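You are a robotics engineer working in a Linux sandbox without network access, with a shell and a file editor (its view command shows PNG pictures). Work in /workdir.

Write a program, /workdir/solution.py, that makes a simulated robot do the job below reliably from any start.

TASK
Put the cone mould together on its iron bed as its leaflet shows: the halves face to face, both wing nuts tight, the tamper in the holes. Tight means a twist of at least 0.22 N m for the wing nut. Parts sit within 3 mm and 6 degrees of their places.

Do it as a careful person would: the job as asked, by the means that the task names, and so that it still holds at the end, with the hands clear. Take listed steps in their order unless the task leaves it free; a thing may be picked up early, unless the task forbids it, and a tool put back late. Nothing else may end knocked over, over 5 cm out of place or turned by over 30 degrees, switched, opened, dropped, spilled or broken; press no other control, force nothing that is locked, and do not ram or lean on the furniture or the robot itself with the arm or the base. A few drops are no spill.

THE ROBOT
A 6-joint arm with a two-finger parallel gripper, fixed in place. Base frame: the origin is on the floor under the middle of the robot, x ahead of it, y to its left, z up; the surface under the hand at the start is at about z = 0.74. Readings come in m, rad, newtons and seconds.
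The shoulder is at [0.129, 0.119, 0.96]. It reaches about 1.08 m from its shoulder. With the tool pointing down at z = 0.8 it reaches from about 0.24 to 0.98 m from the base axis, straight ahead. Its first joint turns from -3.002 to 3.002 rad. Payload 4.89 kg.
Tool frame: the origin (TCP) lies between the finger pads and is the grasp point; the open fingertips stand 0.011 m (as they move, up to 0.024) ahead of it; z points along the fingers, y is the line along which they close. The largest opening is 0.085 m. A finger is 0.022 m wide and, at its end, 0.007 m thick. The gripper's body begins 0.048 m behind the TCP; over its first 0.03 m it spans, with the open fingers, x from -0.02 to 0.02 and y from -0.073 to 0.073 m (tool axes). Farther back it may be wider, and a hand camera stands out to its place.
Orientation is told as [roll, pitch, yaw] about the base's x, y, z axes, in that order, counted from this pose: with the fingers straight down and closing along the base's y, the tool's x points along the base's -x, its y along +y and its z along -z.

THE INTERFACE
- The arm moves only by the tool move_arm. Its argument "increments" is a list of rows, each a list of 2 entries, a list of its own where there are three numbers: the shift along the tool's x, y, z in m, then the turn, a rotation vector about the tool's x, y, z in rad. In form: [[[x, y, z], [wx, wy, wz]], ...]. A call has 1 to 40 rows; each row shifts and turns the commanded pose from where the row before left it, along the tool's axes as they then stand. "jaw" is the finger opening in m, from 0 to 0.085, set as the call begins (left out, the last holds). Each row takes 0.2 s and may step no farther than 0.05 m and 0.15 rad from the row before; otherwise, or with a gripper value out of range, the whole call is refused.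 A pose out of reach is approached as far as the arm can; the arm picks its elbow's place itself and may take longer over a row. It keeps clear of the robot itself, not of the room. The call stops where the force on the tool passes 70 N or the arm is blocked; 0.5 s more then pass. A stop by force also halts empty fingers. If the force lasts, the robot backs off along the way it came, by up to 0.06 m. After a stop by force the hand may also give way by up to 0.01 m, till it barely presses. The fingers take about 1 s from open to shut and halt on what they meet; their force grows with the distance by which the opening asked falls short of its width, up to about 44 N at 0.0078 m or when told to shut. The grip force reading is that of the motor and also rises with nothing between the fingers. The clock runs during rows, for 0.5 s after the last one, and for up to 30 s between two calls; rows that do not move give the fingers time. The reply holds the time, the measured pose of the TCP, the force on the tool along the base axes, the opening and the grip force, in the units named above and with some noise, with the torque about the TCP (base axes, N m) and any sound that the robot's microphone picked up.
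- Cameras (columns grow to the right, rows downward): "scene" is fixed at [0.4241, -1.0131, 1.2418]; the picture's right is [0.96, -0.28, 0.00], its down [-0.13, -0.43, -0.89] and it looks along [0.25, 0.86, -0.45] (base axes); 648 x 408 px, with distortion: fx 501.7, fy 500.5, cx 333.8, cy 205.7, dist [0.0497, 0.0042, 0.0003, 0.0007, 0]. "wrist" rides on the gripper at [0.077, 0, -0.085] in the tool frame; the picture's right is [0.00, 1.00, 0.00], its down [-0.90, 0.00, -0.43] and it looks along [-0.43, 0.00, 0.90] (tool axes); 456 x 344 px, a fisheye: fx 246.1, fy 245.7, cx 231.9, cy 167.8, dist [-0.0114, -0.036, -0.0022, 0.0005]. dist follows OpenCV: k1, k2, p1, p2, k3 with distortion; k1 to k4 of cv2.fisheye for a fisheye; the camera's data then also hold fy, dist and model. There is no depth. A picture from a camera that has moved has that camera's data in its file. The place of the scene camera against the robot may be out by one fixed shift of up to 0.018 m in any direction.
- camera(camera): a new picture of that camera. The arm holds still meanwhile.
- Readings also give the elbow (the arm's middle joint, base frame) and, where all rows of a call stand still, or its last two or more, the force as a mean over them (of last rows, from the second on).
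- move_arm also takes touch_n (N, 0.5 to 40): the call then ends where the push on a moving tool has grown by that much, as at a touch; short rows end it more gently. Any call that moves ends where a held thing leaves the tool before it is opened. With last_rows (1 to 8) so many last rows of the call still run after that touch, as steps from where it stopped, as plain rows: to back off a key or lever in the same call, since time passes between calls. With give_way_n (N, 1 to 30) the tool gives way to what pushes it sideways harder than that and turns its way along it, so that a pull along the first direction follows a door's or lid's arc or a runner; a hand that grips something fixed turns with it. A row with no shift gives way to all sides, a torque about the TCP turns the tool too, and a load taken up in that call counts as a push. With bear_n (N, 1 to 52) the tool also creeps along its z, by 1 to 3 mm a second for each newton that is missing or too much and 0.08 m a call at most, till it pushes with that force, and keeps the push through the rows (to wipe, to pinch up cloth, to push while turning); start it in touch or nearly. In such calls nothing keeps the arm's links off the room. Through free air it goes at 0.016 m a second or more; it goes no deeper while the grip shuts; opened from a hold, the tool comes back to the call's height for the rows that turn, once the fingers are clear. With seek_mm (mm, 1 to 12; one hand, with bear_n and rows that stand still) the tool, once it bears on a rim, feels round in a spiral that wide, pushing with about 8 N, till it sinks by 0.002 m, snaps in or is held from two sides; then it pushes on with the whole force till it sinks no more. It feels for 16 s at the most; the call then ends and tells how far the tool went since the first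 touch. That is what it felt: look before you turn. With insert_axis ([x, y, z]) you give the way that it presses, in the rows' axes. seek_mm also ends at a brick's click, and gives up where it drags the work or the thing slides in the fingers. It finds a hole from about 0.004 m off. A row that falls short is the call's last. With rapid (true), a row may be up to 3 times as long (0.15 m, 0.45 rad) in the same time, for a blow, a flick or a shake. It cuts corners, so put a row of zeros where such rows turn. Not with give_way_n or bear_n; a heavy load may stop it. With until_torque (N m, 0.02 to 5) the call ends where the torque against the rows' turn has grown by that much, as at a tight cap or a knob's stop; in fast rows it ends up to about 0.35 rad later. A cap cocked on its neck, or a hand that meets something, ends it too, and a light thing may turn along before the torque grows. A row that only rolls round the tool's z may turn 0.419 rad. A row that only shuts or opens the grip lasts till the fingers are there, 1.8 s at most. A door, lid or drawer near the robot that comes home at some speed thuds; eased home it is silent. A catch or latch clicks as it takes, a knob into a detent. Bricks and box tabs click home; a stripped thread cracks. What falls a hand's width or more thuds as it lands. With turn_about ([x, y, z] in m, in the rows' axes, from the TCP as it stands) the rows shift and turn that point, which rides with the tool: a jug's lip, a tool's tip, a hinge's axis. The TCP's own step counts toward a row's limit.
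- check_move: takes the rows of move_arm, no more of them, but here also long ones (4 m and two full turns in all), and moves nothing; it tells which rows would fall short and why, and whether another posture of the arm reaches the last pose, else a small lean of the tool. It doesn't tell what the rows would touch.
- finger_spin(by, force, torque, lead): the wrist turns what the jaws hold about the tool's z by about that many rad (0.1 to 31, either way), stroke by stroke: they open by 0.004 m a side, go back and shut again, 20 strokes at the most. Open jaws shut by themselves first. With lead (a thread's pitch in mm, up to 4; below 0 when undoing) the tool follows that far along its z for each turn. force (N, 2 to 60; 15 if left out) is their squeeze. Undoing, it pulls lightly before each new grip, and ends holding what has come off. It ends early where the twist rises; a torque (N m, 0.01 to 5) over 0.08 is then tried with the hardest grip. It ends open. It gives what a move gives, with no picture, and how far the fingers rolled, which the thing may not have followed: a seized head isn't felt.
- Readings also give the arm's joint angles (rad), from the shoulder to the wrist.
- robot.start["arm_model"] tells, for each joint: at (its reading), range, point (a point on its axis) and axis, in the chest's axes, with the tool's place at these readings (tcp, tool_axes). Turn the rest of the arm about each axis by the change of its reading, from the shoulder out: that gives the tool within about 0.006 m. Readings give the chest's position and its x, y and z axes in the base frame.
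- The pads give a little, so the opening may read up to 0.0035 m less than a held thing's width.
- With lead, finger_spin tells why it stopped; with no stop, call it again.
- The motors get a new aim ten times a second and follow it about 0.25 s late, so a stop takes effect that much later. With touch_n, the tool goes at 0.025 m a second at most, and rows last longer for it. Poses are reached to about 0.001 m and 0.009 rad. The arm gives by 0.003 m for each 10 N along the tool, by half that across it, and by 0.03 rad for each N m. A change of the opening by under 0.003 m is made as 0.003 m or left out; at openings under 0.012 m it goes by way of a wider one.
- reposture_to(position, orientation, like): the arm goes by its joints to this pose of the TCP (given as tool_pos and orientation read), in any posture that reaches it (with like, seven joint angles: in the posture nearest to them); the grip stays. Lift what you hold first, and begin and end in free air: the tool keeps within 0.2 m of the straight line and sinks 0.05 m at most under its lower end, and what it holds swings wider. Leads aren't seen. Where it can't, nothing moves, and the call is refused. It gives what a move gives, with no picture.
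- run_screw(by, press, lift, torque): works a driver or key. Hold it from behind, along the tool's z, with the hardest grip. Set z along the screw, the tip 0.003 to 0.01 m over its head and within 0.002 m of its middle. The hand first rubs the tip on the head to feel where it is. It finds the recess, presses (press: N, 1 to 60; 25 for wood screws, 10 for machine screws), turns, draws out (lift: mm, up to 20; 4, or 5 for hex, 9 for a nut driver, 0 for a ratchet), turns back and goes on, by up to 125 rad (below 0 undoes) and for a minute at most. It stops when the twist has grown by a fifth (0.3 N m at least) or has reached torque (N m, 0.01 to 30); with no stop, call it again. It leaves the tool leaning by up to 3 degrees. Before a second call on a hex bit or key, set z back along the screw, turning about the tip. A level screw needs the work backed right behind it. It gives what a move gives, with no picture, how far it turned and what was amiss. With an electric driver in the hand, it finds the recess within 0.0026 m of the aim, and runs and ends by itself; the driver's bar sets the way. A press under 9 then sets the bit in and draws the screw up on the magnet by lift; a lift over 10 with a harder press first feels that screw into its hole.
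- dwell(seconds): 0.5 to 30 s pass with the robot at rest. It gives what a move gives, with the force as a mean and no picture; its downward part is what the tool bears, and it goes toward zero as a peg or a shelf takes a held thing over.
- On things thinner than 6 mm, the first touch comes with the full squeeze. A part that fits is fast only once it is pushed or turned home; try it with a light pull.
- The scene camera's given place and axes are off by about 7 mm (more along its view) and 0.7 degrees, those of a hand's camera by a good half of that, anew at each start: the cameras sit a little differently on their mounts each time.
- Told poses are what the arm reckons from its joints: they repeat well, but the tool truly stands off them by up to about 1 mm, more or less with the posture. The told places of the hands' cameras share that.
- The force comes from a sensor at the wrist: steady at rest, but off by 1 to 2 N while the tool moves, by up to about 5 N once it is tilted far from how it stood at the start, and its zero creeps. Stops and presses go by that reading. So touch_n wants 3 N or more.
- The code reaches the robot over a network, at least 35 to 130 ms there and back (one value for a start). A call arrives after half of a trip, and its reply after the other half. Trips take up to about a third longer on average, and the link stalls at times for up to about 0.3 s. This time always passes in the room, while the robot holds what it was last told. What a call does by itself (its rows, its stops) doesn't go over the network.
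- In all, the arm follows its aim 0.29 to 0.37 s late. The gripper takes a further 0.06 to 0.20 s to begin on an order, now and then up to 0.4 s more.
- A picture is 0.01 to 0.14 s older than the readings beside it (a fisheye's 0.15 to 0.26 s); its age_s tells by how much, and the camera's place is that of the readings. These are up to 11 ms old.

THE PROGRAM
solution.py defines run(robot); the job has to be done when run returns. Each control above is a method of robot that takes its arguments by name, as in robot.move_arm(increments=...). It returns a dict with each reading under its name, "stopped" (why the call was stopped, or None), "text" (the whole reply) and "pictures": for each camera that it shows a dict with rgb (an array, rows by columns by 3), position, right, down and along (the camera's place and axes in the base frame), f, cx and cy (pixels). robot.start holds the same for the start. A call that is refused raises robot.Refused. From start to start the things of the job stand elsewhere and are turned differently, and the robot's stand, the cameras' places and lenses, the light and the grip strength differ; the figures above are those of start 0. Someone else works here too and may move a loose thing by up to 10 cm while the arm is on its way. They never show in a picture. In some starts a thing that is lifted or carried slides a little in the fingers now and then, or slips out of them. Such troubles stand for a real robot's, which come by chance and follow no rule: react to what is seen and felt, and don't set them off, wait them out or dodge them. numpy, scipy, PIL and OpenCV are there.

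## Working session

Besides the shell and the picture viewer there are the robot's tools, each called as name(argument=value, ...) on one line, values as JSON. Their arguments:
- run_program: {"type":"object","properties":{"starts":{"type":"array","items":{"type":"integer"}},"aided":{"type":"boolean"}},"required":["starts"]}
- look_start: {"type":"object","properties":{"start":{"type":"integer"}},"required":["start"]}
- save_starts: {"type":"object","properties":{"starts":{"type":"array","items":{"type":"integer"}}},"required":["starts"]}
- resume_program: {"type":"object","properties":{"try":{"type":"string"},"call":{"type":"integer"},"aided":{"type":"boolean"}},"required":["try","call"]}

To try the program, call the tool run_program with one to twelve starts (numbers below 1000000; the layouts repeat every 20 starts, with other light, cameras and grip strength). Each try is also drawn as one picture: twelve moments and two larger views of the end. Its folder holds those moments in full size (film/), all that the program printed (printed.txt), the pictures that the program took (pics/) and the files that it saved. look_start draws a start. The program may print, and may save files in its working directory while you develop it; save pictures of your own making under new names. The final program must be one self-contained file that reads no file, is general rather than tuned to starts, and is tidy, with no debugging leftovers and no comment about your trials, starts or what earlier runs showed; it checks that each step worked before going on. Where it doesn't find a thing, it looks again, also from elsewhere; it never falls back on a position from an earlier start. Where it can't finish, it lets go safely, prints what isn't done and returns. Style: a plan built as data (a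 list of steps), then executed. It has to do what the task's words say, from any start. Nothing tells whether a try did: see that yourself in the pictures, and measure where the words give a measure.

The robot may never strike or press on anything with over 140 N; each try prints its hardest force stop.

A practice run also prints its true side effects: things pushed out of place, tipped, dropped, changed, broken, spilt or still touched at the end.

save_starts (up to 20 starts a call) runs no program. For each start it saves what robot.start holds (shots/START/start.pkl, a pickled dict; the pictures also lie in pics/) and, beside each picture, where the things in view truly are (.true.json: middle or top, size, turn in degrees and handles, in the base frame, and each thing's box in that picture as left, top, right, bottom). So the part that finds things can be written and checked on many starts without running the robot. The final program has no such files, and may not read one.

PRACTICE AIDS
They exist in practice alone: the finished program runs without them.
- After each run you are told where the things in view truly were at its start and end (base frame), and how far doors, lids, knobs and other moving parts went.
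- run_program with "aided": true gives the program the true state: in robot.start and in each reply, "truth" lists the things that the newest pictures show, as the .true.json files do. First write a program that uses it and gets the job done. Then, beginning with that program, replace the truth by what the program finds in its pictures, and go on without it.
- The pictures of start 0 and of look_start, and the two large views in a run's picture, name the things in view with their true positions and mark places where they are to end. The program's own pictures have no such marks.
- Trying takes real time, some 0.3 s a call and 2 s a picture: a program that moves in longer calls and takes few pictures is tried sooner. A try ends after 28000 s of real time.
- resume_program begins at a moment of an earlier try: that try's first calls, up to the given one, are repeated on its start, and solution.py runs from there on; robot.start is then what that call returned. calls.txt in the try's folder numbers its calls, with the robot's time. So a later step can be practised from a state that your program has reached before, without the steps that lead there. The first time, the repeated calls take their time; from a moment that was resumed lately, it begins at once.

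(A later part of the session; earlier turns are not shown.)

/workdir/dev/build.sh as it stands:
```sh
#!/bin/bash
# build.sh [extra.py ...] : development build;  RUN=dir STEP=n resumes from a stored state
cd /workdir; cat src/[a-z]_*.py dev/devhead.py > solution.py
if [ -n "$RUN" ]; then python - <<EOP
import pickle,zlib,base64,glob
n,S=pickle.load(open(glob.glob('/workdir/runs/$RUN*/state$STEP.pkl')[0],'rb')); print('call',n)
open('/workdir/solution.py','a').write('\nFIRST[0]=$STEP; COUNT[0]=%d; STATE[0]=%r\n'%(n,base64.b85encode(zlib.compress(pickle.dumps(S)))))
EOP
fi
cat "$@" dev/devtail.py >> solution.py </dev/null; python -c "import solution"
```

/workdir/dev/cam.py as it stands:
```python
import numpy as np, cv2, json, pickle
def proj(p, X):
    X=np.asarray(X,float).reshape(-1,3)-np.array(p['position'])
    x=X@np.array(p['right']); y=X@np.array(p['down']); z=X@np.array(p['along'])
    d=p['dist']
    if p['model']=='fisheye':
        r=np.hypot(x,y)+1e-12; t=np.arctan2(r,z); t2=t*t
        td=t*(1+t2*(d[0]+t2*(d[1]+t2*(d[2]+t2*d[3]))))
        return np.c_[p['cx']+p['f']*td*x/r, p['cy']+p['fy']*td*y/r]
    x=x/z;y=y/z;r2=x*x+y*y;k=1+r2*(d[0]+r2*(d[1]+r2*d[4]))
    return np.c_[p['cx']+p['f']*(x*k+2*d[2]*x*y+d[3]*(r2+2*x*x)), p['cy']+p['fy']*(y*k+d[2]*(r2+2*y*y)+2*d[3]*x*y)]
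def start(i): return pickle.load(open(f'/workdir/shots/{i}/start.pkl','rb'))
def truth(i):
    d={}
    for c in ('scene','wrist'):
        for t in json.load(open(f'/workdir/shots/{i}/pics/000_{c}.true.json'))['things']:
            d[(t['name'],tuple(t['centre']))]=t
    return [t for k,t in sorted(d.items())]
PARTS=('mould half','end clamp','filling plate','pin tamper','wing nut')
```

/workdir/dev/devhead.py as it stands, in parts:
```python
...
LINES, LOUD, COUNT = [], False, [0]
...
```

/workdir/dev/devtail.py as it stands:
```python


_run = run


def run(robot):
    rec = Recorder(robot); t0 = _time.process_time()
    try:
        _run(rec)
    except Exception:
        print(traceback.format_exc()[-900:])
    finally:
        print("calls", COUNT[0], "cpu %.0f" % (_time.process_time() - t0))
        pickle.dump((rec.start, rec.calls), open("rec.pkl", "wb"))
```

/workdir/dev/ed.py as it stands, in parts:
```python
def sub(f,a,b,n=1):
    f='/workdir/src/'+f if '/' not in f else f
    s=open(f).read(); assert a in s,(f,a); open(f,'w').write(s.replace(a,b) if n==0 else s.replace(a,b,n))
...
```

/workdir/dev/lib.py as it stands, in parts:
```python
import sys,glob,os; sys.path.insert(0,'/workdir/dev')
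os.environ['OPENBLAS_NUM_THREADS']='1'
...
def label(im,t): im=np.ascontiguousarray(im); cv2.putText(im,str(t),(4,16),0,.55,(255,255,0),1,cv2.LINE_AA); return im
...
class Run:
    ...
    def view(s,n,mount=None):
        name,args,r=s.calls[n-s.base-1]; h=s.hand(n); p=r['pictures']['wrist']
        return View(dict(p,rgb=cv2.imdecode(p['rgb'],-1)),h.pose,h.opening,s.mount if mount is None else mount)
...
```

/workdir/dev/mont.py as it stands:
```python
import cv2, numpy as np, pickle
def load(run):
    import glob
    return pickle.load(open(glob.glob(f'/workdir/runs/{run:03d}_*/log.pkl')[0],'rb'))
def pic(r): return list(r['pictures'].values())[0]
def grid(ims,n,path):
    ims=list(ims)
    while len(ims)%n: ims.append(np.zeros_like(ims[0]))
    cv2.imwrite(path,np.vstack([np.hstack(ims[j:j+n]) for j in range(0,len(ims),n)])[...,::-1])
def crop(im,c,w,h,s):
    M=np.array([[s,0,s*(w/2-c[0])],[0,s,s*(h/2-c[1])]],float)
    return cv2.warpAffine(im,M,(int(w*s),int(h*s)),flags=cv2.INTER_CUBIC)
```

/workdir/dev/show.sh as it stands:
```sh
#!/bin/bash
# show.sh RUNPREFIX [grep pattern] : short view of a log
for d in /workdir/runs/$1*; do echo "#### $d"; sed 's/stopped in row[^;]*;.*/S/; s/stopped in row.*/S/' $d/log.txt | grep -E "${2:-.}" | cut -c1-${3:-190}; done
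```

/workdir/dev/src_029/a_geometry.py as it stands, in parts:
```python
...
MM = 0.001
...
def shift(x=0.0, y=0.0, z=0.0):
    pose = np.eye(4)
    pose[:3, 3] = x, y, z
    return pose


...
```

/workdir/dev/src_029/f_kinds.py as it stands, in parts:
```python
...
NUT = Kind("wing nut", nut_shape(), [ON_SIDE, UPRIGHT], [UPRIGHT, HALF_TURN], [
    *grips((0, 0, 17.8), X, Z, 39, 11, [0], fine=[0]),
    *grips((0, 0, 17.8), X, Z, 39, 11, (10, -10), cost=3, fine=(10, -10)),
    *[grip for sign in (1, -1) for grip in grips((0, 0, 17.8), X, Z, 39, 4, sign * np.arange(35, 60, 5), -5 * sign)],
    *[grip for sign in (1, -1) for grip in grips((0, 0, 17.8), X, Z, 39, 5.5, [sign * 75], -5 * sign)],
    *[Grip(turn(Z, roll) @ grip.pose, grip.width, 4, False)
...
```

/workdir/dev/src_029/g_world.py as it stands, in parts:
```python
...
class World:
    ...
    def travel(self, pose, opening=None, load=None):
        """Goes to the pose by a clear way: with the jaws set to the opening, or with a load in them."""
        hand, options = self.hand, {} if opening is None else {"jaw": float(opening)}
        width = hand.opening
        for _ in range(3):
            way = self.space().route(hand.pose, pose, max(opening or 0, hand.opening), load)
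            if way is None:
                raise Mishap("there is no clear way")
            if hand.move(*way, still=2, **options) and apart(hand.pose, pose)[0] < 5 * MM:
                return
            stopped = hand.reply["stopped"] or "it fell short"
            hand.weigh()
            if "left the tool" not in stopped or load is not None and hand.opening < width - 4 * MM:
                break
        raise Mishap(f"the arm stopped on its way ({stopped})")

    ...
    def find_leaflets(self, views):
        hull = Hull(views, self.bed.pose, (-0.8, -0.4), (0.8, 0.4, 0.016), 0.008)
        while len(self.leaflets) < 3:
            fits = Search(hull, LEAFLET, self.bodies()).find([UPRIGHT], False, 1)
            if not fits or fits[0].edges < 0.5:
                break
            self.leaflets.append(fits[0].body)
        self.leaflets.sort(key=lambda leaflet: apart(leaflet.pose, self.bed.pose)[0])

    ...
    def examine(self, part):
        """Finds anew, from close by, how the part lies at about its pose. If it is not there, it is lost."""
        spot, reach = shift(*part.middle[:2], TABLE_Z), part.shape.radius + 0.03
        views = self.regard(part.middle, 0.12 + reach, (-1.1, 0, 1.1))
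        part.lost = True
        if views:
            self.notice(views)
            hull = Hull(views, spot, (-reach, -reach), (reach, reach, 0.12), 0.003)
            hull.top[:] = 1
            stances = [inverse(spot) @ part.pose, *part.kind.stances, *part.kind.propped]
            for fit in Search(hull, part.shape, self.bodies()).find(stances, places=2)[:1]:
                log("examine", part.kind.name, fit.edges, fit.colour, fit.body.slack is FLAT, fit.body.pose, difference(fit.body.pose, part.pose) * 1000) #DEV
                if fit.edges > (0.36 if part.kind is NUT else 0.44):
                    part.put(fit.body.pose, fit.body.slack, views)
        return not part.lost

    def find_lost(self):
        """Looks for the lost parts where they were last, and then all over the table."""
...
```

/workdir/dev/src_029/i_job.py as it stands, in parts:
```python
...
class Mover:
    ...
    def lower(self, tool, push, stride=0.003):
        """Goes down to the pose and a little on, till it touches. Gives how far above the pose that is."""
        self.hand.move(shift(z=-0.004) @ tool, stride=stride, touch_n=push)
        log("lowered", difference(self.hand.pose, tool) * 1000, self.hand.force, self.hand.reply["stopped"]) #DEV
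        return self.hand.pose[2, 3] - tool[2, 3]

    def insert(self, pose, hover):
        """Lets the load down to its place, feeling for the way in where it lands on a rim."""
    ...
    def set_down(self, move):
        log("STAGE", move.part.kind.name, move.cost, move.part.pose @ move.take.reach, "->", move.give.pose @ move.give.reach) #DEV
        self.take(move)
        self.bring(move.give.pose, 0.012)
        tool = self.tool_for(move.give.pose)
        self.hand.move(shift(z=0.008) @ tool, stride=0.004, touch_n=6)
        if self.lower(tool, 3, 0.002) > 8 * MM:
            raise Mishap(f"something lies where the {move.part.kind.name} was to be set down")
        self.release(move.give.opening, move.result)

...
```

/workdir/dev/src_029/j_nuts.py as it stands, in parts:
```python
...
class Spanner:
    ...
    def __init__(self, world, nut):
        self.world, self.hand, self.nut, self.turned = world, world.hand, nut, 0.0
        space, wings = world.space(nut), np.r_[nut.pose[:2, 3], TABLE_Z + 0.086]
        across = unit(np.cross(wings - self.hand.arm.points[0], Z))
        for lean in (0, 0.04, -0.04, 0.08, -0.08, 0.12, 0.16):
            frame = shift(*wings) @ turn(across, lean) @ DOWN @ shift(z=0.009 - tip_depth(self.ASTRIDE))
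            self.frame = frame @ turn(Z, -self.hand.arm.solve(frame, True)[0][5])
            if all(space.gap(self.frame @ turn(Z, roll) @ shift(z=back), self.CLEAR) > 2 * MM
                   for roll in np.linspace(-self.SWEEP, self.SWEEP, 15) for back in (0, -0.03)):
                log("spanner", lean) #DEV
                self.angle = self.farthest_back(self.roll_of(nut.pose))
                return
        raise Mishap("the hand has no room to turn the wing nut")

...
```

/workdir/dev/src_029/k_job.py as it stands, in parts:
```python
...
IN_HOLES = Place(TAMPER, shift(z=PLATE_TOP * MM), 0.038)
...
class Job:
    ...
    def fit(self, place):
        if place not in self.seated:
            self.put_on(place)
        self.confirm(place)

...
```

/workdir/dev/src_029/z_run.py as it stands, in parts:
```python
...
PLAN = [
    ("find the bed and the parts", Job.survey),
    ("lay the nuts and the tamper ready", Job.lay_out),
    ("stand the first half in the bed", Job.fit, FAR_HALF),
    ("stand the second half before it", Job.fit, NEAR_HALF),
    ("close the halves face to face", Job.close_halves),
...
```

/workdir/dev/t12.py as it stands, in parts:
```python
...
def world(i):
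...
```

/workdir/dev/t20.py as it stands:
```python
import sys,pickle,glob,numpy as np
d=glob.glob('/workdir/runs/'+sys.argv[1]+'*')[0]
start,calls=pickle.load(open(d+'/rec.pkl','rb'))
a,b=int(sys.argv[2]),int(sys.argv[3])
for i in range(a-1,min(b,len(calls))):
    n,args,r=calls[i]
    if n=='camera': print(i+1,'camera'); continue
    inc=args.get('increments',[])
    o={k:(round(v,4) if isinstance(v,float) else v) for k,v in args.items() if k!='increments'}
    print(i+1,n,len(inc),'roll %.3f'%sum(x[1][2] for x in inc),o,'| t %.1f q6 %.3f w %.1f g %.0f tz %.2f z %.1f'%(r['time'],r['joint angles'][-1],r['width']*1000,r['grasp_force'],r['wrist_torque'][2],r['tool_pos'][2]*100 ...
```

```bash
cd /workdir; export OPENBLAS_NUM_THREADS=1; cat > /tmp/e.py <<'EOF'
import sys; sys.path.insert(0,'/workdir/dev')
from ed import *
sub('g_world.py','if not fits or fits[0].edges < 0.5:','if not fits or fits[0].edges < 0.5 or fits[0].merit < 40:')
sub('g_world.py','if fit.edges > (0.36 if part.kind is NUT else 0.44):','if fit.edges > 0.44 or part.kind is NUT and fit.edges * fit.colour > 0.25:')
sub('i_job.py','''        if self.lower(tool, 3, 0.002) > 8 * MM:
''','''        for _ in range(3):
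            height = self.lower(tool, 3, 0.002)
            if height < 2 * MM:
                break
        if height > 8 * MM:
''')
sub('j_nuts.py','shift(z=0.009 - tip_depth','shift(z=0.0105 - tip_depth')
EOF
python /tmp/e.py; grep -h "lowered" -B3 runs/029*/log.txt | grep -A3 -h "watch" | grep lowered | awk '{print $5}' | sort -n | awk '{a[NR]=$1} END{for(i=1;i<=NR;i+=6) printf "%s ",a[i]; print a[NR]}'; bash dev/show.sh 026_start407 "." 170 | sed -n '/== 13/,$p' | head -40
```

```text
-1.73 -0.90 -0.60 -0.37 -0.30 -0.20 -0.16 -0.10 -0.10 -0.10 -0.00 -0.00 0.00 0.02 0.10 0.10 0.12 0.20 0.20 0.24 0.36 0.53 0.88 8.32
538 == 13 stand the tamper in the holes t 1273.60
538 FETCH pin tamper 1.09 (343.1 825.3 811.6|180.0 0.0 -134.9) -> (470.3 696.7 839.1|-180.0 -0.0 -45.0)
540 track pin tamper 0.42 0.88 10.68 [-0.41 0.15 0.00 -0.00 0.00 -6.27] [[10.22 0.01]]
545 shut 18.00 17.00 43.20 [-0.17 0.35 -0.83 -2.13 -2.11 -2.04] [-0.10 0.30 -0.70]
546 sight 0.41 0.83 [0.21 -2.09 31.26] w 18.00
549 sight 0.54 0.92 [-0.30 -0.05 6.17] w 18.00
553 settled [0.29 -0.15 0.00 2.83 -2.82 1.75]
554 lowered [0.49 -0.35 11.10 -2.12 4.95 1.75] [-0.80 0.30 -2.70] S
555 sought [0.99 -2.25 4.90 -0.03 -7.07 -10.24] 4, 1.948, 1.576, -1.475]
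elbow: [0.2671, 0.2572, 1.2271]
joints allow a turn about the tool's z of: [4.538, -1.571]
the tool went since the first touch: [0.0005, -0.0014, -0.0005]
chest position: [-0.0002, -0.0001, 0.9599]
chest axes: [[1.0, 0.0, 0.0002], [0.0, 1.0, 0.0001], [-0.0002, -0.0001, 1.0]]
556 lowered [0.10 0.10 4.90 -0.73 -6.36 -7.24] [-3.20 2.70 -0.30] S
557 STOP move_arm S
557 sought [-0.50 -0.50 5.00 8.54 -14.11 6.78] : [4.538, -1.571]
the tool went since the first touch: [-0.0005, -0.0005, 0.0001]
chest position: [0.0, 0.0, 0.9599]
chest axes: [[1.0, -0.0001, 0.0], [0.0001, 1.0, 0.0], [0.0, 0.0, 1.0]]
S
558 lowered [0.30 0.30 4.90 2.16 -7.77 8.76] [-0.60 1.00 -1.30] S
559 sought [0.90 1.70 4.40 -4.23 9.90 -1.23] 1.031, 1.92, 1.566, -1.485]
elbow: [0.27, 0.2591, 1.2241]
joints allow a turn about the tool's z of: [4.538, -1.571]
the tool went since the first touch: [0.0004, 0.0013, -0.0003]
chest position: [-0.0001, -0.0001, 0.9599]
chest axes: [[1.0, 0.0, 0.0001], [0.0, 1.0, 0.0001], [-0.0001, -0.0001, 1.0]]
559 MISHAP the pin tamper does not go down to its place
559 == 13 stand the tamper in the holes t 1348.50
563 lowered [0.80 0.70 4.00 0.70 -2.12 3.00] [-1.60 0.20 -0.90] S
571 examine pin tamper 0.58 0.90 False (344.1 826.1 783.3|1.0 0.2 44.9) [0.26 0.30 -4.17 -17.91 10.49 -3140.36]
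571 FETCH pin tamper 1.09 (344.5 825.8 812.5|179.0 -0.2 -135.1) -> (470.3 696.7 839.1|180.0 0.0 135.0)
573 track pin tamper 0.42 0.86 10.38 [-0.01 0.55 0.00 -0.00 0.00 -4.66] [[8.18 2.92]]
578 shut 18.00 17.00 43.10 [-0.39 0.44 0.96 0.50 -2.67 0.18] [-0.60 0.70 0.00]
579 sight 0.51 0.85 [0.52 -2.25 45.81] w 18.00
581 STOP move_arm S
582 MISHAP the arm stopped on its way (S
582 == 13 stand the tamper in the holes t 1392.70
590 examine pin tamper 0.56 0.90 False (345.8 825.3 783.1|-0.6 -0.3 -132.0) [-1.40 2.46 8.94 -40.95 21.95 -3046.38]
```

```bash
cd /workdir; bash dev/show.sh 026_start407 "MISHAP|examine|==|search" 170 | sed -n '/== 13/,$p' | sed -n 7,22p; cat > dev/x15.py <<'EOF'


def _restore(job, was=restore):
    job = was(job); p = job.world.parts[5]; p.lost = True; p.pose = TAMPER_AT; COUNT[0] = CALL
    return job
restore = _restore
PLAN[13] = ("stand the tamper in the holes", lambda job, place: (job.world.find_lost(), job.fit(place)), IN_HOLES)
EOF
```

```text
590 examine pin tamper 0.56 0.90 False (345.8 825.3 783.1|-0.6 -0.3 -132.0) [-1.40 2.46 8.94 -40.95 21.95 -3046.38]
601 MISHAP the arm stopped on its way (S
601 == 13 stand the tamper in the holes t 1425.50
609 examine pin tamper 0.45 0.72 True (315.5 850.4 757.7|180.0 0.0 -139.7) [-42.09 37.52 -16.44 2084.51 2329.81 -8.86]
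609 MISHAP no grip reaches the part
609 == 13 stand the tamper in the holes t 1437.70
611 MISHAP no grip reaches the part
611 == 13 stand the tamper in the holes t 1446.10
613 MISHAP no grip reaches the part
613 == 13 stand the tamper in the holes t 1450.60
615 MISHAP no grip reaches the part
```

```bash
cd /workdir; export OPENBLAS_NUM_THREADS=1; sed -i 's/TAMPER_AT/shift(0.345,0.825,0.78)/; s/CALL/603/' dev/x15.py; RUN=026_start407 STEP=13 bash dev/build.sh dev/x15.py
```

```text
call 538
```

resume_program(try="026_start407", call=603)

```text
start 407: the program ran to its end; ended at 1640 s after 94 calls; force stops 0; side effects: none; picture: runs/030_start407/film.png
truly, at the start (base frame, m): mould half middle [0.235, 0.638, 0.763], turned -16.0 degrees; end clamp middle [0.334, 0.666, 0.757], turned -176.0 degrees; mould half middle [0.313, 0.905, 0.763], turned -125.0 degrees; end clamp middle [0.662, 0.614, 0.757], turned 26.0 degrees; filling plate middle [0.438, 0.493, 0.745], turned 103.0 degrees; pin tamper middle [0.186, 0.714, 0.749], turned -130.0 degrees; wing nut middle [0.525, 0.787, 0.748], turned 132.0 degrees; wing nut middle [0.488, 0.589, 0.748], turned -59.0 degrees
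truly, at the end (base frame, m): end clamp middle [0.419, 0.748, 0.777], turned 135.0 degrees; mould half middle [0.465, 0.69, 0.777], turned 135.0 degrees; end clamp middle [0.522, 0.645, 0.777], turned -44.0 degrees; filling plate middle [0.47, 0.696, 0.805], turned 135.0 degrees; pin tamper middle [0.47, 0.696, 0.802], turned -45.0 degrees; wing nut middle [0.532, 0.634, 0.821], turned 26.0 degrees; wing nut middle [0.408, 0.759, 0.821], turned 61.0 degrees; sliding lid middle [0.189, 0.963, 0.75], turned -45.0 degrees; match holder middle [0.11, 0.873, 0.768], turned -45.0 degrees; mould leaflet middle [0.649, 0.905, 0.873], turned -39.0 degrees; cork middle [0.085, 0.792, 0.75], turned -45.0 degrees; cork middle [0.042, 0.834, 0.75], turned -45.0 degrees; brass burner middle [0.039, 0.944, 0.768], turned -45.0 degrees; cork middle [0.0, 0.877, 0.75], turned -45.0 degrees
The mould is put together.
calls 697 cpu 52
```

```bash
cd /workdir; export OPENBLAS_NUM_THREADS=1; bash dev/show.sh 030 "STAGE|FETCH|DRAG|examine|confirm" 170; bash dev/build.sh; rm -rf dev/src_031; cp -r src dev/src_031; rm -f runs/0[01]*/rec.pkl.bak
```

```text
#### /workdir/runs/030_start407
609 examine pin tamper 0.46 0.70 True (315.3 849.8 758.0|180.0 -0.0 -139.7) [-29.66 24.84 -22.00 1083.00 -2949.02 -0.00]
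609 STAGE pin tamper 38.57 (315.3 849.8 792.9|-180.0 -0.0 130.3) -> (279.4 641.5 792.9|180.0 0.0 -90.0)
630 examine pin tamper 0.50 0.80 True (279.9 641.5 758.0|-180.0 0.0 179.9) [0.52 -0.01 -0.00 -0.00 0.00 3140.26]
630 STAGE pin tamper 29.99 (279.9 624.3 793.9|-180.0 45.0 -90.1) -> (221.1 699.8 766.2|180.0 -45.0 -45.0)
651 examine pin tamper 0.64 0.91 True (246.8 674.0 749.0|90.0 0.0 45.0) [0.29 -0.43 -0.00 2222.08 -2220.81 0.00]
651 STAGE pin tamper 14.51 (233.9 686.8 767.7|180.0 30.0 -45.0) -> (360.1 807.1 783.5|180.0 -25.0 135.1)
672 examine pin tamper 0.58 0.89 False (343.2 823.8 783.2|-0.3 -0.4 -135.5) [0.11 -0.28 0.75 -1.34 8.31 -10.91]
672 FETCH pin tamper 1.09 (343.4 823.9 812.3|179.7 -0.4 -135.5) -> (470.3 696.7 839.1|-180.0 -0.0 -45.0)
696 confirm pin tamper True 0.65 0.93 [0.25 -1.14 -0.77 -57.02 16.14 8.20]
```

run_program(starts=[441,442,443,444,445,446,447,448,459,457,453,456])

```text
start 441: the program ran to its end; ended at 1289 s after 527 calls; force stops 0; side effects: none; picture: runs/031_start441/film.png
truly, at the start (base frame, m): mould half middle [0.42, 0.528, 0.763], turned 128.0 degrees; end clamp middle [0.459, 0.413, 0.757], turned -83.0 degrees; mould half middle [0.265, 0.68, 0.763], turned 49.0 degrees; end clamp middle [0.516, 0.7, 0.757], turned 109.0 degrees; filling plate middle [0.307, 0.454, 0.745], turned -43.0 degrees; pin tamper middle [0.273, 0.514, 0.759], turned 115.0 degrees; wing nut middle [0.551, 0.573, 0.748], turned 49.0 degrees; wing nut middle [0.327, 0.627, 0.748], turned -151.0 degrees
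truly, at the end (base frame, m): end clamp middle [0.486, 0.609, 0.777], turned -45.0 degrees; mould half middle [0.429, 0.655, 0.777], turned 135.0 degrees; end clamp middle [0.384, 0.712, 0.777], turned 135.0 degrees; filling plate middle [0.434, 0.661, 0.805], turned 135.0 degrees; pin tamper middle [0.435, 0.661, 0.802], turned 135.0 degrees; wing nut middle [0.497, 0.599, 0.821], turned -151.0 degrees; wing nut middle [0.373, 0.723, 0.821], turned 125.0 degrees
While trying to lay the nuts and the tamper ready: the fingers met something beside the wing nut.
While trying to stand the second half before it: the arm stopped on its way (stopped in row 6: the held thing left the tool; the commanded pose is now the measured one).
While trying to put on the first end clamp: the arm stopped on its way (stopped in row 9: the held thing left the tool; the commanded pose is now the measured one).
The mould is put together.
calls 527 cpu 160

start 442: the program ran to its end; ended at 1237 s after 481 calls; force stops 0; side effects: none; picture: runs/031_start442/film.png
truly, at the start (base frame, m): mould half middle [0.269, 0.683, 0.763], turned -109.0 degrees; end clamp middle [0.518, 0.569, 0.757], turned -117.0 degrees; mould half middle [0.407, 0.648, 0.763], turned -35.0 degrees; end clamp middle [0.362, 0.61, 0.757], turned -49.0 degrees; filling plate middle [0.371, 0.474, 0.745], turned -61.0 degrees; pin tamper middle [0.524, 0.722, 0.756], turned 140.0 degrees; wing nut middle [0.238, 0.8, 0.748], turned -3.0 degrees; wing nut middle [0.337, 0.827, 0.748], turned 19.0 degrees
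truly, at the end (base frame, m): end clamp middle [0.487, 0.68, 0.777], turned -45.0 degrees; mould half middle [0.429, 0.725, 0.777], turned 135.0 degrees; end clamp middle [0.384, 0.783, 0.777], turned 135.0 degrees; filling plate middle [0.435, 0.731, 0.805], turned -45.0 degrees; pin tamper middle [0.435, 0.731, 0.802], turned 135.0 degrees; wing nut middle [0.497, 0.67, 0.821], turned 15.0 degrees; wing nut middle [0.373, 0.794, 0.82], turned 124.0 degrees
While trying to put on the first end clamp: the end clamp is not where it was.
The mould is put together.
calls 481 cpu 163

start 443: the program ran to its end; ended at 1150 s after 454 calls; force stops 0; side effects: none; picture: runs/031_start443/film.png
truly, at the start (base frame, m): mould half middle [0.161, 0.722, 0.763], turned 80.0 degrees; end clamp middle [0.483, 0.51, 0.757], turned -36.0 degrees; mould half middle [0.386, 0.6, 0.763], turned -39.0 degrees; end clamp middle [0.608, 0.648, 0.757], turned 139.0 degrees; filling plate middle [0.389, 0.441, 0.745], turned -22.0 degrees; pin tamper middle [0.416, 0.792, 0.755], turned 90.0 degrees; wing nut middle [0.544, 0.542, 0.748], turned -138.0 degrees; wing nut middle [0.582, 0.511, 0.748], turned 99.0 degrees
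truly, at the end (base frame, m): end clamp middle [0.383, 0.712, 0.777], turned 135.0 degrees; mould half middle [0.429, 0.655, 0.777], turned 135.0 degrees; end clamp middle [0.487, 0.61, 0.777], turned -45.0 degrees; filling plate middle [0.434, 0.661, 0.805], turned 135.0 degrees; pin tamper middle [0.434, 0.662, 0.802], turned -45.0 degrees; wing nut middle [0.497, 0.599, 0.821], turned -40.0 degrees; wing nut middle [0.372, 0.724, 0.821], turned 154.0 degrees
The mould is put together.
calls 454 cpu 153

start 444: the program ran to its end; ended at 1301 s after 495 calls; force stops 0; side effects: none; picture: runs/031_start444/film.png
truly, at the start (base frame, m): mould half middle [0.439, 0.649, 0.763], turned -54.0 degrees; end clamp middle [0.564, 0.535, 0.757], turned 31.0 degrees; mould half middle [0.324, 0.657, 0.763], turned 151.0 degrees; end clamp middle [0.699, 0.652, 0.757], turned 139.0 degrees; filling plate middle [0.272, 0.844, 0.745], turned -125.0 degrees; pin tamper middle [0.314, 0.858, 0.758], turned 131.0 degrees; wing nut middle [0.482, 0.694, 0.748], turned 142.0 degrees; wing nut middle [0.405, 0.77, 0.748], turned -103.0 degrees
truly, at the end (base frame, m): end clamp middle [0.592, 0.716, 0.777], turned -45.0 degrees; mould half middle [0.535, 0.761, 0.777], turned 135.0 degrees; end clamp middle [0.489, 0.819, 0.777], turned 135.0 degrees; filling plate middle [0.54, 0.767, 0.805], turned -45.0 degrees; pin tamper middle [0.54, 0.768, 0.802], turned -45.0 degrees; wing nut middle [0.603, 0.705, 0.821], turned 46.0 degrees; wing nut middle [0.478, 0.83, 0.821], turned 91.0 degrees
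While trying to lay the nuts and the tamper ready: the wing nut is not where it was.
The mould is put together.
calls 495 cpu 151

start 445: the program ran to its end; ended at 1416 s after 602 calls; force stops 0; side effects: none; picture: runs/031_start445/film.png
truly, at the start (base frame, m): mould half middle [0.311, 0.621, 0.763], turned 161.0 degrees; end clamp middle [0.533, 0.838, 0.757], turned -171.0 degrees; mould half middle [0.245, 0.711, 0.763], turned 18.0 degrees; end clamp middle [0.542, 0.57, 0.757], turned 81.0 degrees; filling plate middle [0.463, 0.48, 0.745], turned 138.0 degrees; pin tamper middle [0.428, 0.675, 0.749], turned -111.0 degrees; wing nut middle [0.354, 0.742, 0.748], turned -35.0 degrees; wing nut middle [0.45, 0.869, 0.748], turned 142.0 degrees
truly, at the end (base frame, m): mould half middle [0.5, 0.726, 0.777], turned 135.0 degrees; end clamp middle [0.454, 0.784, 0.777], turned 135.0 degrees; end clamp middle [0.557, 0.68, 0.777], turned -45.0 degrees; filling plate middle [0.506, 0.732, 0.805], turned -45.0 degrees; pin tamper middle [0.506, 0.732, 0.802], turned -45.0 degrees; wing nut middle [0.443, 0.794, 0.821], turned -65.0 degrees; wing nut middle [0.568, 0.67, 0.821], turned 161.0 degrees
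While trying to put on the first end clamp: the arm stopped on its way (stopped in row 5: the held thing left the tool; the commanded pose is now the measured one).
While trying to put on the first end clamp: the arm stopped on its way (stopped in row 6: the held thing left the tool; the commanded pose is now the measured one).
While trying to put on the filling plate: the arm stopped on its way (stopped in row 4: the held thing left the tool; the commanded pose is now the measured one).
While trying to screw on the second wing nut: the arm stopped on its way (stopped in row 6: the held thing left the tool; the commanded pose is now the measured one).
While trying to stand the tamper in the holes: the arm stopped on its way (stopped in row 1: the held thing left the tool; the commanded pose is now the measured one).
While trying to stand the tamper in the holes: the pin tamper has slipped out of the fingers.
The mould is put together.
calls 602 cpu 172

start 446: the program ran to its end; ended at 1177 s after 437 calls; force stops 0; side effects: none; picture: runs/031_start446/film.png
truly, at the start (base frame, m): mould half middle [0.226, 0.706, 0.763], turned 139.0 degrees; end clamp middle [0.552, 0.571, 0.757], turned -45.0 degrees; mould half middle [0.188, 0.829, 0.763], turned 61.0 degrees; end clamp middle [0.366, 0.631, 0.757], turned 14.0 degrees; filling plate middle [0.346, 0.511, 0.745], turned -42.0 degrees; pin tamper middle [0.4, 0.917, 0.749], turned 110.0 degrees; wing nut middle [0.173, 0.671, 0.748], turned -60.0 degrees; wing nut middle [0.464, 0.567, 0.748], turned -170.0 degrees; cork middle [0.049, 0.827, 0.75], turned -45.0 degrees; cork middle [0.007, 0.87, 0.75], turned -45.0 degrees
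truly, at the end (base frame, m): mould half middle [0.429, 0.725, 0.777], turned 135.0 degrees; end clamp middle [0.384, 0.783, 0.777], turned 135.0 degrees; end clamp middle [0.486, 0.68, 0.777], turned -45.0 degrees; filling plate middle [0.434, 0.732, 0.805], turned 135.0 degrees; pin tamper middle [0.434, 0.732, 0.802], turned 135.0 degrees; wing nut middle [0.373, 0.794, 0.82], turned 99.0 degrees; wing nut middle [0.497, 0.67, 0.821], turned -15.0 degrees; cork middle [0.049, 0.827, 0.75], turned -45.0 degrees; cork middle [0.007, 0.87, 0.75], turned -45.0 degrees
The mould is put together.
calls 437 cpu 138

start 447: the program ran to its end; ended at 1122 s after 465 calls; force stops 0; side effects: none; picture: runs/031_start447/film.png
truly, at the start (base frame, m): mould half middle [0.235, 0.638, 0.763], turned -16.0 degrees; end clamp middle [0.334, 0.666, 0.757], turned -176.0 degrees; mould half middle [0.313, 0.905, 0.763], turned -125.0 degrees; end clamp middle [0.662, 0.614, 0.757], turned 26.0 degrees; filling plate middle [0.438, 0.493, 0.745], turned 103.0 degrees; pin tamper middle [0.186, 0.714, 0.749], turned -130.0 degrees; wing nut middle [0.525, 0.787, 0.748], turned 132.0 degrees; wing nut middle [0.488, 0.589, 0.748], turned -59.0 degrees; cork middle [0.085, 0.792, 0.75], turned -45.0 degrees; cork middle [0.042, 0.834, 0.75], turned -45.0 degrees
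truly, at the end (base frame, m): end clamp middle [0.419, 0.749, 0.777], turned 135.0 degrees; mould half middle [0.465, 0.69, 0.777], turned 135.0 degrees; end clamp middle [0.521, 0.645, 0.777], turned -45.0 degrees; filling plate middle [0.47, 0.697, 0.805], turned -45.0 degrees; pin tamper middle [0.47, 0.696, 0.802], turned -45.0 degrees; wing nut middle [0.532, 0.634, 0.821], turned -76.0 degrees; wing nut middle [0.408, 0.759, 0.821], turned -127.0 degrees; cork middle [0.085, 0.792, 0.75], turned -45.0 degrees; cork middle [0.042, 0.834, 0.75], turned -45.0 degrees
The mould is put together.
calls 465 cpu 143

start 448: the program ran to its end; ended at 1291 s after 544 calls; force stops 0; side effects: none; picture: runs/031_start448/film.png
truly, at the start (base frame, m): mould half middle [0.196, 0.635, 0.763], turned 124.0 degrees; end clamp middle [0.397, 0.612, 0.757], turned -39.0 degrees; mould half middle [0.265, 0.708, 0.763], turned 55.0 degrees; end clamp middle [0.535, 0.59, 0.757], turned 133.0 degrees; filling plate middle [0.343, 0.533, 0.745], turned -57.0 degrees; pin tamper middle [0.239, 0.878, 0.749], turned 52.0 degrees; wing nut middle [0.089, 0.775, 0.748], turned -72.0 degrees; wing nut middle [0.356, 0.668, 0.748], turned -150.0 degrees
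truly, at the end (base frame, m): mould half middle [0.429, 0.726, 0.777], turned 135.0 degrees; end clamp middle [0.383, 0.784, 0.777], turned 135.0 degrees; end clamp middle [0.486, 0.681, 0.777], turned -45.0 degrees; filling plate middle [0.434, 0.732, 0.805], turned -45.0 degrees; pin tamper middle [0.435, 0.732, 0.802], turned 135.0 degrees; wing nut middle [0.497, 0.67, 0.821], turned 142.0 degrees; wing nut middle [0.372, 0.794, 0.821], turned 95.0 degrees
While trying to lay the nuts and the tamper ready: the arm stopped on its way (stopped in row 6: the held thing left the tool; the commanded pose is now the measured one).
While trying to lay the nuts and the tamper ready: the arm stopped on its way (stopped in row 4: the held thing left the tool; the commanded pose is now the measured one).
While trying to lay the nuts and the tamper ready: the pin tamper has slipped out of the fingers.
While trying to stand the tamper in the holes: the pin tamper has slipped out of the fingers.
The mould is put together.
calls 544 cpu 168

start 459: the program ran to its end; ended at 1283 s after 506 calls; force stops 0; side effects: none; picture: runs/031_start459/film.png
truly, at the start (base frame, m): mould half middle [0.395, 0.606, 0.763], turned 168.0 degrees; end clamp middle [0.57, 0.622, 0.757], turned 17.0 degrees; mould half middle [0.198, 0.696, 0.763], turned -105.0 degrees; end clamp middle [0.575, 0.745, 0.757], turned -114.0 degrees; filling plate middle [0.337, 0.52, 0.745], turned -57.0 degrees; pin tamper middle [0.322, 0.955, 0.749], turned -1.0 degrees; wing nut middle [0.26, 0.774, 0.748], turned -84.0 degrees; wing nut middle [0.494, 0.784, 0.748], turned -17.0 degrees
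truly, at the end (base frame, m): mould half middle [0.429, 0.726, 0.777], turned 135.0 degrees; end clamp middle [0.486, 0.68, 0.777], turned -45.0 degrees; end clamp middle [0.384, 0.783, 0.777], turned 134.0 degrees; filling plate middle [0.434, 0.732, 0.805], turned 135.0 degrees; pin tamper middle [0.435, 0.732, 0.802], turned -45.0 degrees; wing nut middle [0.373, 0.794, 0.82], turned -54.0 degrees; wing nut middle [0.497, 0.67, 0.821], turned -15.0 degrees
While trying to lay the nuts and the tamper ready: the wing nut is not between the pads as it should be.
While trying to lay the nuts and the tamper ready: the pin tamper is not where it was.
The mould is put together.
calls 506 cpu 177

start 457: the program ran to its end; ended at 1233 s after 507 calls; force stops 0; side effects: none; picture: runs/031_start457/film.png
truly, at the start (base frame, m): mould half middle [0.761, 0.378, 0.763], turned 92.0 degrees; end clamp middle [0.816, 0.008, 0.757], turned -154.0 degrees; mould half middle [0.863, 0.29, 0.763], turned -2.0 degrees; end clamp middle [0.807, 0.22, 0.757], turned 154.0 degrees; filling plate middle [0.715, 0.099, 0.745], turned -84.0 degrees; pin tamper middle [1.013, 0.12, 0.749], turned -87.0 degrees; wing nut middle [0.857, 0.105, 0.748], turned 68.0 degrees; wing nut middle [0.938, -0.025, 0.748], turned -70.0 degrees
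truly, at the end (base frame, m): end clamp middle [0.925, 0.233, 0.777], turned 90.0 degrees; mould half middle [0.916, 0.159, 0.777], turned 90.0 degrees; end clamp middle [0.925, 0.087, 0.777], turned -90.0 degrees; filling plate middle [0.924, 0.16, 0.805], turned -90.0 degrees; pin tamper middle [0.925, 0.16, 0.802], turned -90.0 degrees; wing nut middle [0.925, 0.248, 0.821], turned -133.0 degrees; wing nut middle [0.925, 0.072, 0.821], turned -118.0 degrees
While trying to stand the first half in the bed: the arm stopped on its way (stopped in row 33: the held thing left the tool; the commanded pose is now the measured one).
While trying to put on the second end clamp: the arm stopped on its way (stopped in row 6: the held thing left the tool; the commanded pose is now the measured one).
While trying to screw on the first wing nut: the arm stopped on its way (stopped in row 9: the held thing left the tool; the commanded pose is now the measured one).
The mould is put together.
calls 507 cpu 152

start 453: the program ran to its end; ended at 1085 s after 447 calls; force stops 0; side effects: none; picture: runs/031_start453/film.png
truly, at the start (base frame, m): mould half middle [0.318, 0.508, 0.763], turned 86.0 degrees; end clamp middle [0.783, 0.699, 0.757], turned 90.0 degrees; mould half middle [0.49, 0.493, 0.763], turned -85.0 degrees; end clamp middle [0.695, 0.707, 0.757], turned 145.0 degrees; filling plate middle [0.698, 0.391, 0.745], turned 3.0 degrees; pin tamper middle [0.678, 0.511, 0.749], turned -101.0 degrees; wing nut middle [0.461, 0.749, 0.748], turned 53.0 degrees; wing nut middle [0.774, 0.499, 0.748], turned -5.0 degrees
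truly, at the end (base frame, m): end clamp middle [0.663, 0.625, 0.777], turned 0.0 degrees; mould half middle [0.59, 0.617, 0.777], turned 180.0 degrees; end clamp middle [0.518, 0.625, 0.777], turned -180.0 degrees; filling plate middle [0.59, 0.625, 0.805], turned 0.0 degrees; pin tamper middle [0.591, 0.625, 0.802], turned 0.0 degrees; wing nut middle [0.678, 0.625, 0.821], turned 37.0 degrees; wing nut middle [0.502, 0.625, 0.821], turned 174.0 degrees
The mould is put together.
calls 447 cpu 158

start 456: the program ran to its end; ended at 1419 s after 557 calls; force stops 0; side effects: none; picture: runs/031_start456/film.png
truly, at the start (base frame, m): mould half middle [0.277, 0.621, 0.763], turned -174.0 degrees; end clamp middle [0.484, 0.489, 0.757], turned 34.0 degrees; mould half middle [0.6, 0.683, 0.763], turned 121.0 degrees; end clamp middle [0.659, 0.499, 0.757], turned -73.0 degrees; filling plate middle [0.385, 0.449, 0.745], turned 123.0 degrees; pin tamper middle [0.389, 0.835, 0.749], turned 49.0 degrees; wing nut middle [0.424, 0.612, 0.748], turned -164.0 degrees; wing nut middle [0.457, 0.726, 0.748], turned 89.0 degrees
truly, at the end (base frame, m): end clamp middle [0.592, 0.575, 0.777], turned -45.0 degrees; mould half middle [0.535, 0.62, 0.777], turned 135.0 degrees; end clamp middle [0.49, 0.677, 0.777], turned 135.0 degrees; filling plate middle [0.54, 0.625, 0.805], turned 135.0 degrees; pin tamper middle [0.54, 0.626, 0.802], turned -45.0 degrees; wing nut middle [0.478, 0.688, 0.82], turned -87.0 degrees; wing nut middle [0.603, 0.564, 0.821], turned -165.0 degrees
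While trying to lay the nuts and the tamper ready: the wing nut is not between the pads as it should be.
While trying to put on the second end clamp: the end clamp is not where it was.
While trying to screw on the second wing nut: the arm stopped on its way (stopped in row 23: the held thing left the tool; the commanded pose is now the measured one).
While trying to screw on the second wing nut: the wing nut is not between the pads as it should be.
While trying to screw on the second wing nut: the wing nut is not between the pads as it should be.
The mould is put together.
calls 557 cpu 183
```

```bash
cd /workdir; diff -rq src dev/src_031; for s in 441 442 444 459 456; do echo "### $s"; sed 's/stopped in row[^;]*;.*/S/; s/stopped in row.*/S/' runs/031_start$s/log.txt | grep -B3 -A3 -E "MISHAP the (wing|end|pin|fingers)" | grep -v "==" | cut -c1-185; done
```

```text
### 441
25 STAGE wing nut 12.92 (563.8 561.2 763.8|-180.0 -50.0 138.7) -> (354.6 495.2 769.0|180.0 40.0 180.0)
27 track wing nut 0.70 0.99 43.92 [0.28 0.07 -0.00 0.00 -0.00 -5.76] [[44.12 0.01]]
29 MISHAP the fingers met something beside the wing nut
43 search wing nut 0.63 0.95 False (541.2 519.5 752.8|120.8 0.9 51.4)
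43 STAGE pin tamper 14.59 (264.9 512.1 778.8|-174.7 -28.8 -158.0) -> (324.6 770.5 782.7|180.0 35.0 -44.9)
### 442
146 FETCH end clamp 0.87 (515.7 564.1 775.6|-180.0 -0.0 -116.7) -> (489.7 676.8 795.6|-180.0 -0.0 -45.0)
148 track end clamp 0.02 0.01 -62.86 [6.43 2.61 0.00 0.00 0.00 42.52] [[69.90 89.44]]
148 MISHAP the end clamp is not where it was
162 search end clamp 0.74 0.90 True (485.8 474.3 740.0|-0.0 0.0 -121.1)
166 confirm mould half True 0.84 0.77 [0.27 -0.83 -0.01 -15.18 5.06 3.04]
### 444
33 STAGE wing nut 20.42 (487.2 700.0 768.1|179.1 -4.5 -127.6) -> (456.2 534.0 770.5|180.0 53.9 180.0)
35 track wing nut 0.18 0.02 -25.84 [-5.72 -2.77 0.00 -0.00 0.00 44.09] [[36.36 84.02]]
35 MISHAP the wing nut is not where it was
49 search wing nut 0.67 0.99 True (507.1 605.7 747.8|90.0 18.9 150.8)
49 STAGE pin tamper 26.29 (306.7 848.2 776.3|171.7 -12.5 -136.9) -> (343.0 754.6 766.9|180.0 -10.0 -0.0)
### 459
33 track wing nut 0.50 0.99 18.64 [0.13 1.12 0.00 0.00 -0.00 11.73] [[18.15 0.01]]
37 STOP move_arm S
39 shut 13.70 39.00 40.80 [-0.33 -0.01 3.62 1.86 -4.81 1.09] [-0.20 -2.10 5.80]
40 MISHAP the wing nut is not between the pads as it should be
48 examine wing nut 0.48 0.97 True (495.2 798.3 747.8|90.0 -18.9 -63.8) [-2.10 2.42 -0.07 -218.85 -259.59 -819.67]
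48 STAGE wing nut 26.60 (485.6 795.2 769.1|180.0 -3.9 -63.8) -> (457.1 521.0 768.5|180.0 15.0 90.0)
--
69 examine wing nut 0.46 0.88 False (446.6 519.1 749.0|91.6 22.0 90.7) [-0.49 3.62 1.05 -384.38 25.49 6.19]
69 STAGE pin tamper 14.51 (321.9 965.2 767.7|-180.0 30.0 -91.2) -> (324.8 842.1 783.5|180.0 -25.0 135.1)
71 track pin tamper 0.32 0.56 -8.43 [6.07 -0.93 0.00 -0.00 0.00 -8.69] [[13.73 24.44]]
71 MISHAP the pin tamper is not where it was
79 examine pin tamper 0.59 0.83 False (352.0 945.0 748.7|84.5 -1.5 -2.9) [30.40 -2.02 -0.33 -96.46 -22.63 -30.20]
79 STAGE pin tamper 16.64 (352.4 963.9 767.8|-178.4 24.5 -92.2) -> (325.6 841.3 785.7|180.0 -25.0 135.1)
### 456
25 STAGE wing nut 28.01 (450.4 734.4 769.2|170.9 29.0 106.0) -> (562.6 437.1 766.4|180.0 30.0 90.0)
27 track wing nut 0.51 0.98 18.93 [0.90 -1.37 0.00 -0.00 -0.00 -7.81] [[19.90 0.02]]
32 shut 11.10 20.00 30.00 [0.88 -0.19 2.64 0.66 -3.34 -0.50] [-0.40 -0.30 6.20]
33 MISHAP the wing nut is not between the pads as it should be
41 examine wing nut 0.56 0.65 False (451.3 729.4 749.8|91.5 22.1 108.8) [4.34 5.23 1.90 -387.31 -35.54 335.07]
41 STAGE wing nut 25.37 (460.5 735.2 770.7|-178.6 7.1 108.5) -> (416.0 542.2 768.5|-180.0 -15.0 -90.0)
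--
175 FETCH end clamp 0.87 (660.5 494.2 775.6|180.0 0.0 106.8) -> (484.9 681.0 795.6|-180.0 -0.0 -45.0)
177 track end clamp 0.01 0.01 -75.95 [8.45 -3.42 0.00 0.00 0.00 22.02] [[57.94 83.54]]
177 MISHAP the end clamp is not where it was
185 examine end clamp 0.61 0.91 True (739.2 531.5 740.0|0.0 -0.0 -70.9) [75.76 46.87 -0.00 0.00 0.00 38.69]
189 confirm mould half True 0.83 0.75 [0.22 0.71 0.98 25.46 -4.54 -0.61]
--
355 track wing nut 0.68 0.98 44.83 [-0.21 0.25 0.00 0.00 0.00 -4.63] [[43.89 0.00]]
359 STOP move_arm S
361 shut 14.50 38.00 32.50 [0.44 -0.59 1.93 -0.00 -0.00 -3.56] [-0.20 0.40 3.00]
362 MISHAP the wing nut is not between the pads as it should be
370 examine wing nut 0.48 0.94 True (388.4 572.2 747.8|90.0 18.9 -46.7) [1.13 0.63 -0.00 261.78 626.58 -805.72]
370 STAGE wing nut 23.97 (375.4 560.0 762.5|-180.0 0.0 -136.7) -> (378.4 569.8 767.3|-161.1 -53.9 -90.0)
372 track wing nut 0.41 0.80 7.57 [0.89 -0.10 -0.00 -0.00 0.00 -11.88] [[7.10 0.09]]
376 STOP move_arm S
378 shut 4.00 38.00 28.80 [-0.39 -0.16 1.63 -0.00 0.00 5.36] [-1.30 0.30 3.30]
379 MISHAP the wing nut is not between the pads as it should be
387 examine wing nut 0.42 0.91 True (391.8 574.8 740.0|0.0 0.0 42.9) [2.52 2.65 -7.83 -1766.48 -224.63 1451.18]
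387 FETCH wing nut 0.87 (391.8 574.8 769.6|-180.0 -0.0 132.9) -> (602.4 563.6 847.1|-180.0 -0.0 -75.0)
```

```bash
cd /workdir/dev; export OPENBLAS_NUM_THREADS=1; python t20.py 031_start441 26 32 60; python t20.py 031_start459 32 40 60; bash show.sh 031_start459 "nut" 170 | head -8;  cat > t31.py <<'EOF'
from lib import *
ims=[]
for name,ns in (('031_start441',[27]),('031_start459',[33]),('031_start456',[27,355,372]),('029_start438',[306])):
    R=Run(name)
    for n in ns:
        im=R.view(n).picture['rgb']; ims.append(label(crop(im,(232,215),130,110,3),name[-3:]+' %d'%n))
grid(ims,3,'/workdir/v/a.png')
EOF
python t31.py
```

```text
26 move_arm 16 roll 0.653 {'jaw': 0.057} | t 72.7 q6 0.883 w 57.3 g 0 tz -0.03 z 807.9 
27 camera
28 move_arm 1 roll 0.004 {} | t 74.4 q6 0.897 w 57.3 g 0 tz -0.05 z 803.6 
29 move_arm 13 roll 0.000 {'touch_n': 7} | t 78.1 q6 0.963 w 57.3 g 0 tz -0.08 z 765.6 stopped in row 13: the force on the tool changed by as much 
30 dwell 0 roll 0.000 {'seconds': 0.5} | t 79.2 q6 0.962 w 57.3 g 0 tz -0.05 z 766.0 
31 move_arm 8 roll -0.001 {} | t 81.6 q6 0.890 w 57.3 g 0 tz -0.05 z 808.3 
32 move_arm 16 roll -0.432 {'jaw': 0.085} | t 85.7 q6 0.920 w 85.1 g 0 tz 0.03 z 818.8 
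32 move_arm 13 roll 0.890 {'jaw': 0.057} | t 95.1 q6 -0.372 w 57.3 g 0 tz -0.01 z 811.6 
33 camera
34 move_arm 1 roll -0.010 {} | t 96.6 q6 -0.382 w 57.3 g 0 tz -0.06 z 807.1 
35 move_arm 10 roll -0.001 {'touch_n': 7} | t 99.4 q6 -0.365 w 57.3 g 0 tz 0.05 z 766.0 
36 move_arm 2 roll -0.001 {} | t 100.6 q6 -0.375 w 57.3 g 0 tz 0.01 z 765.7 
37 move_arm 1 roll 0.000 {'jaw': 0.037} | t 103.3 q6 -0.370 w 37.7 g 1 tz 0.05 z 766.3 stopped in row 1: the held thing left the tool; the commande
38 move_arm 1 roll 0.000 {'jaw': 0.037} | t 104.3 q6 -0.372 w 37.7 g 0 tz 0.05 z 766.4 
39 move_arm 1 roll 0.000 {'jaw': 0.0} | t 106.0 q6 -0.372 w 13.7 g 41 tz -0.02 z 769.8 
40 move_arm 2 roll 0.000 {'jaw': 0.057} | t 108.2 q6 -0.372 w 57.0 g 0 tz -0.03 z 769.5 
#### /workdir/runs/031_start459
25 search wing nut 0.53 0.92 True (271.0 774.5 747.9|90.0 -0.0 -84.1)
25 search wing nut 0.51 0.98 True (496.6 794.7 747.9|90.0 -0.0 -16.4)
31 examine wing nut 0.51 0.95 True (497.1 794.8 747.9|90.0 -0.0 -17.1) [0.54 0.03 0.00 -0.00 0.00 -11.71]
31 == 1 lay the nuts and the tamper ready t 82.60
31 STAGE wing nut 13.60 (489.9 771.4 766.2|-180.0 35.0 -107.1) -> (455.9 497.2 764.5|180.0 -55.0 90.0)
33 track wing nut 0.50 0.99 18.64 [0.13 1.12 0.00 0.00 -0.00 11.73] [[18.15 0.01]]
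40 MISHAP the wing nut is not between the pads as it should be
```

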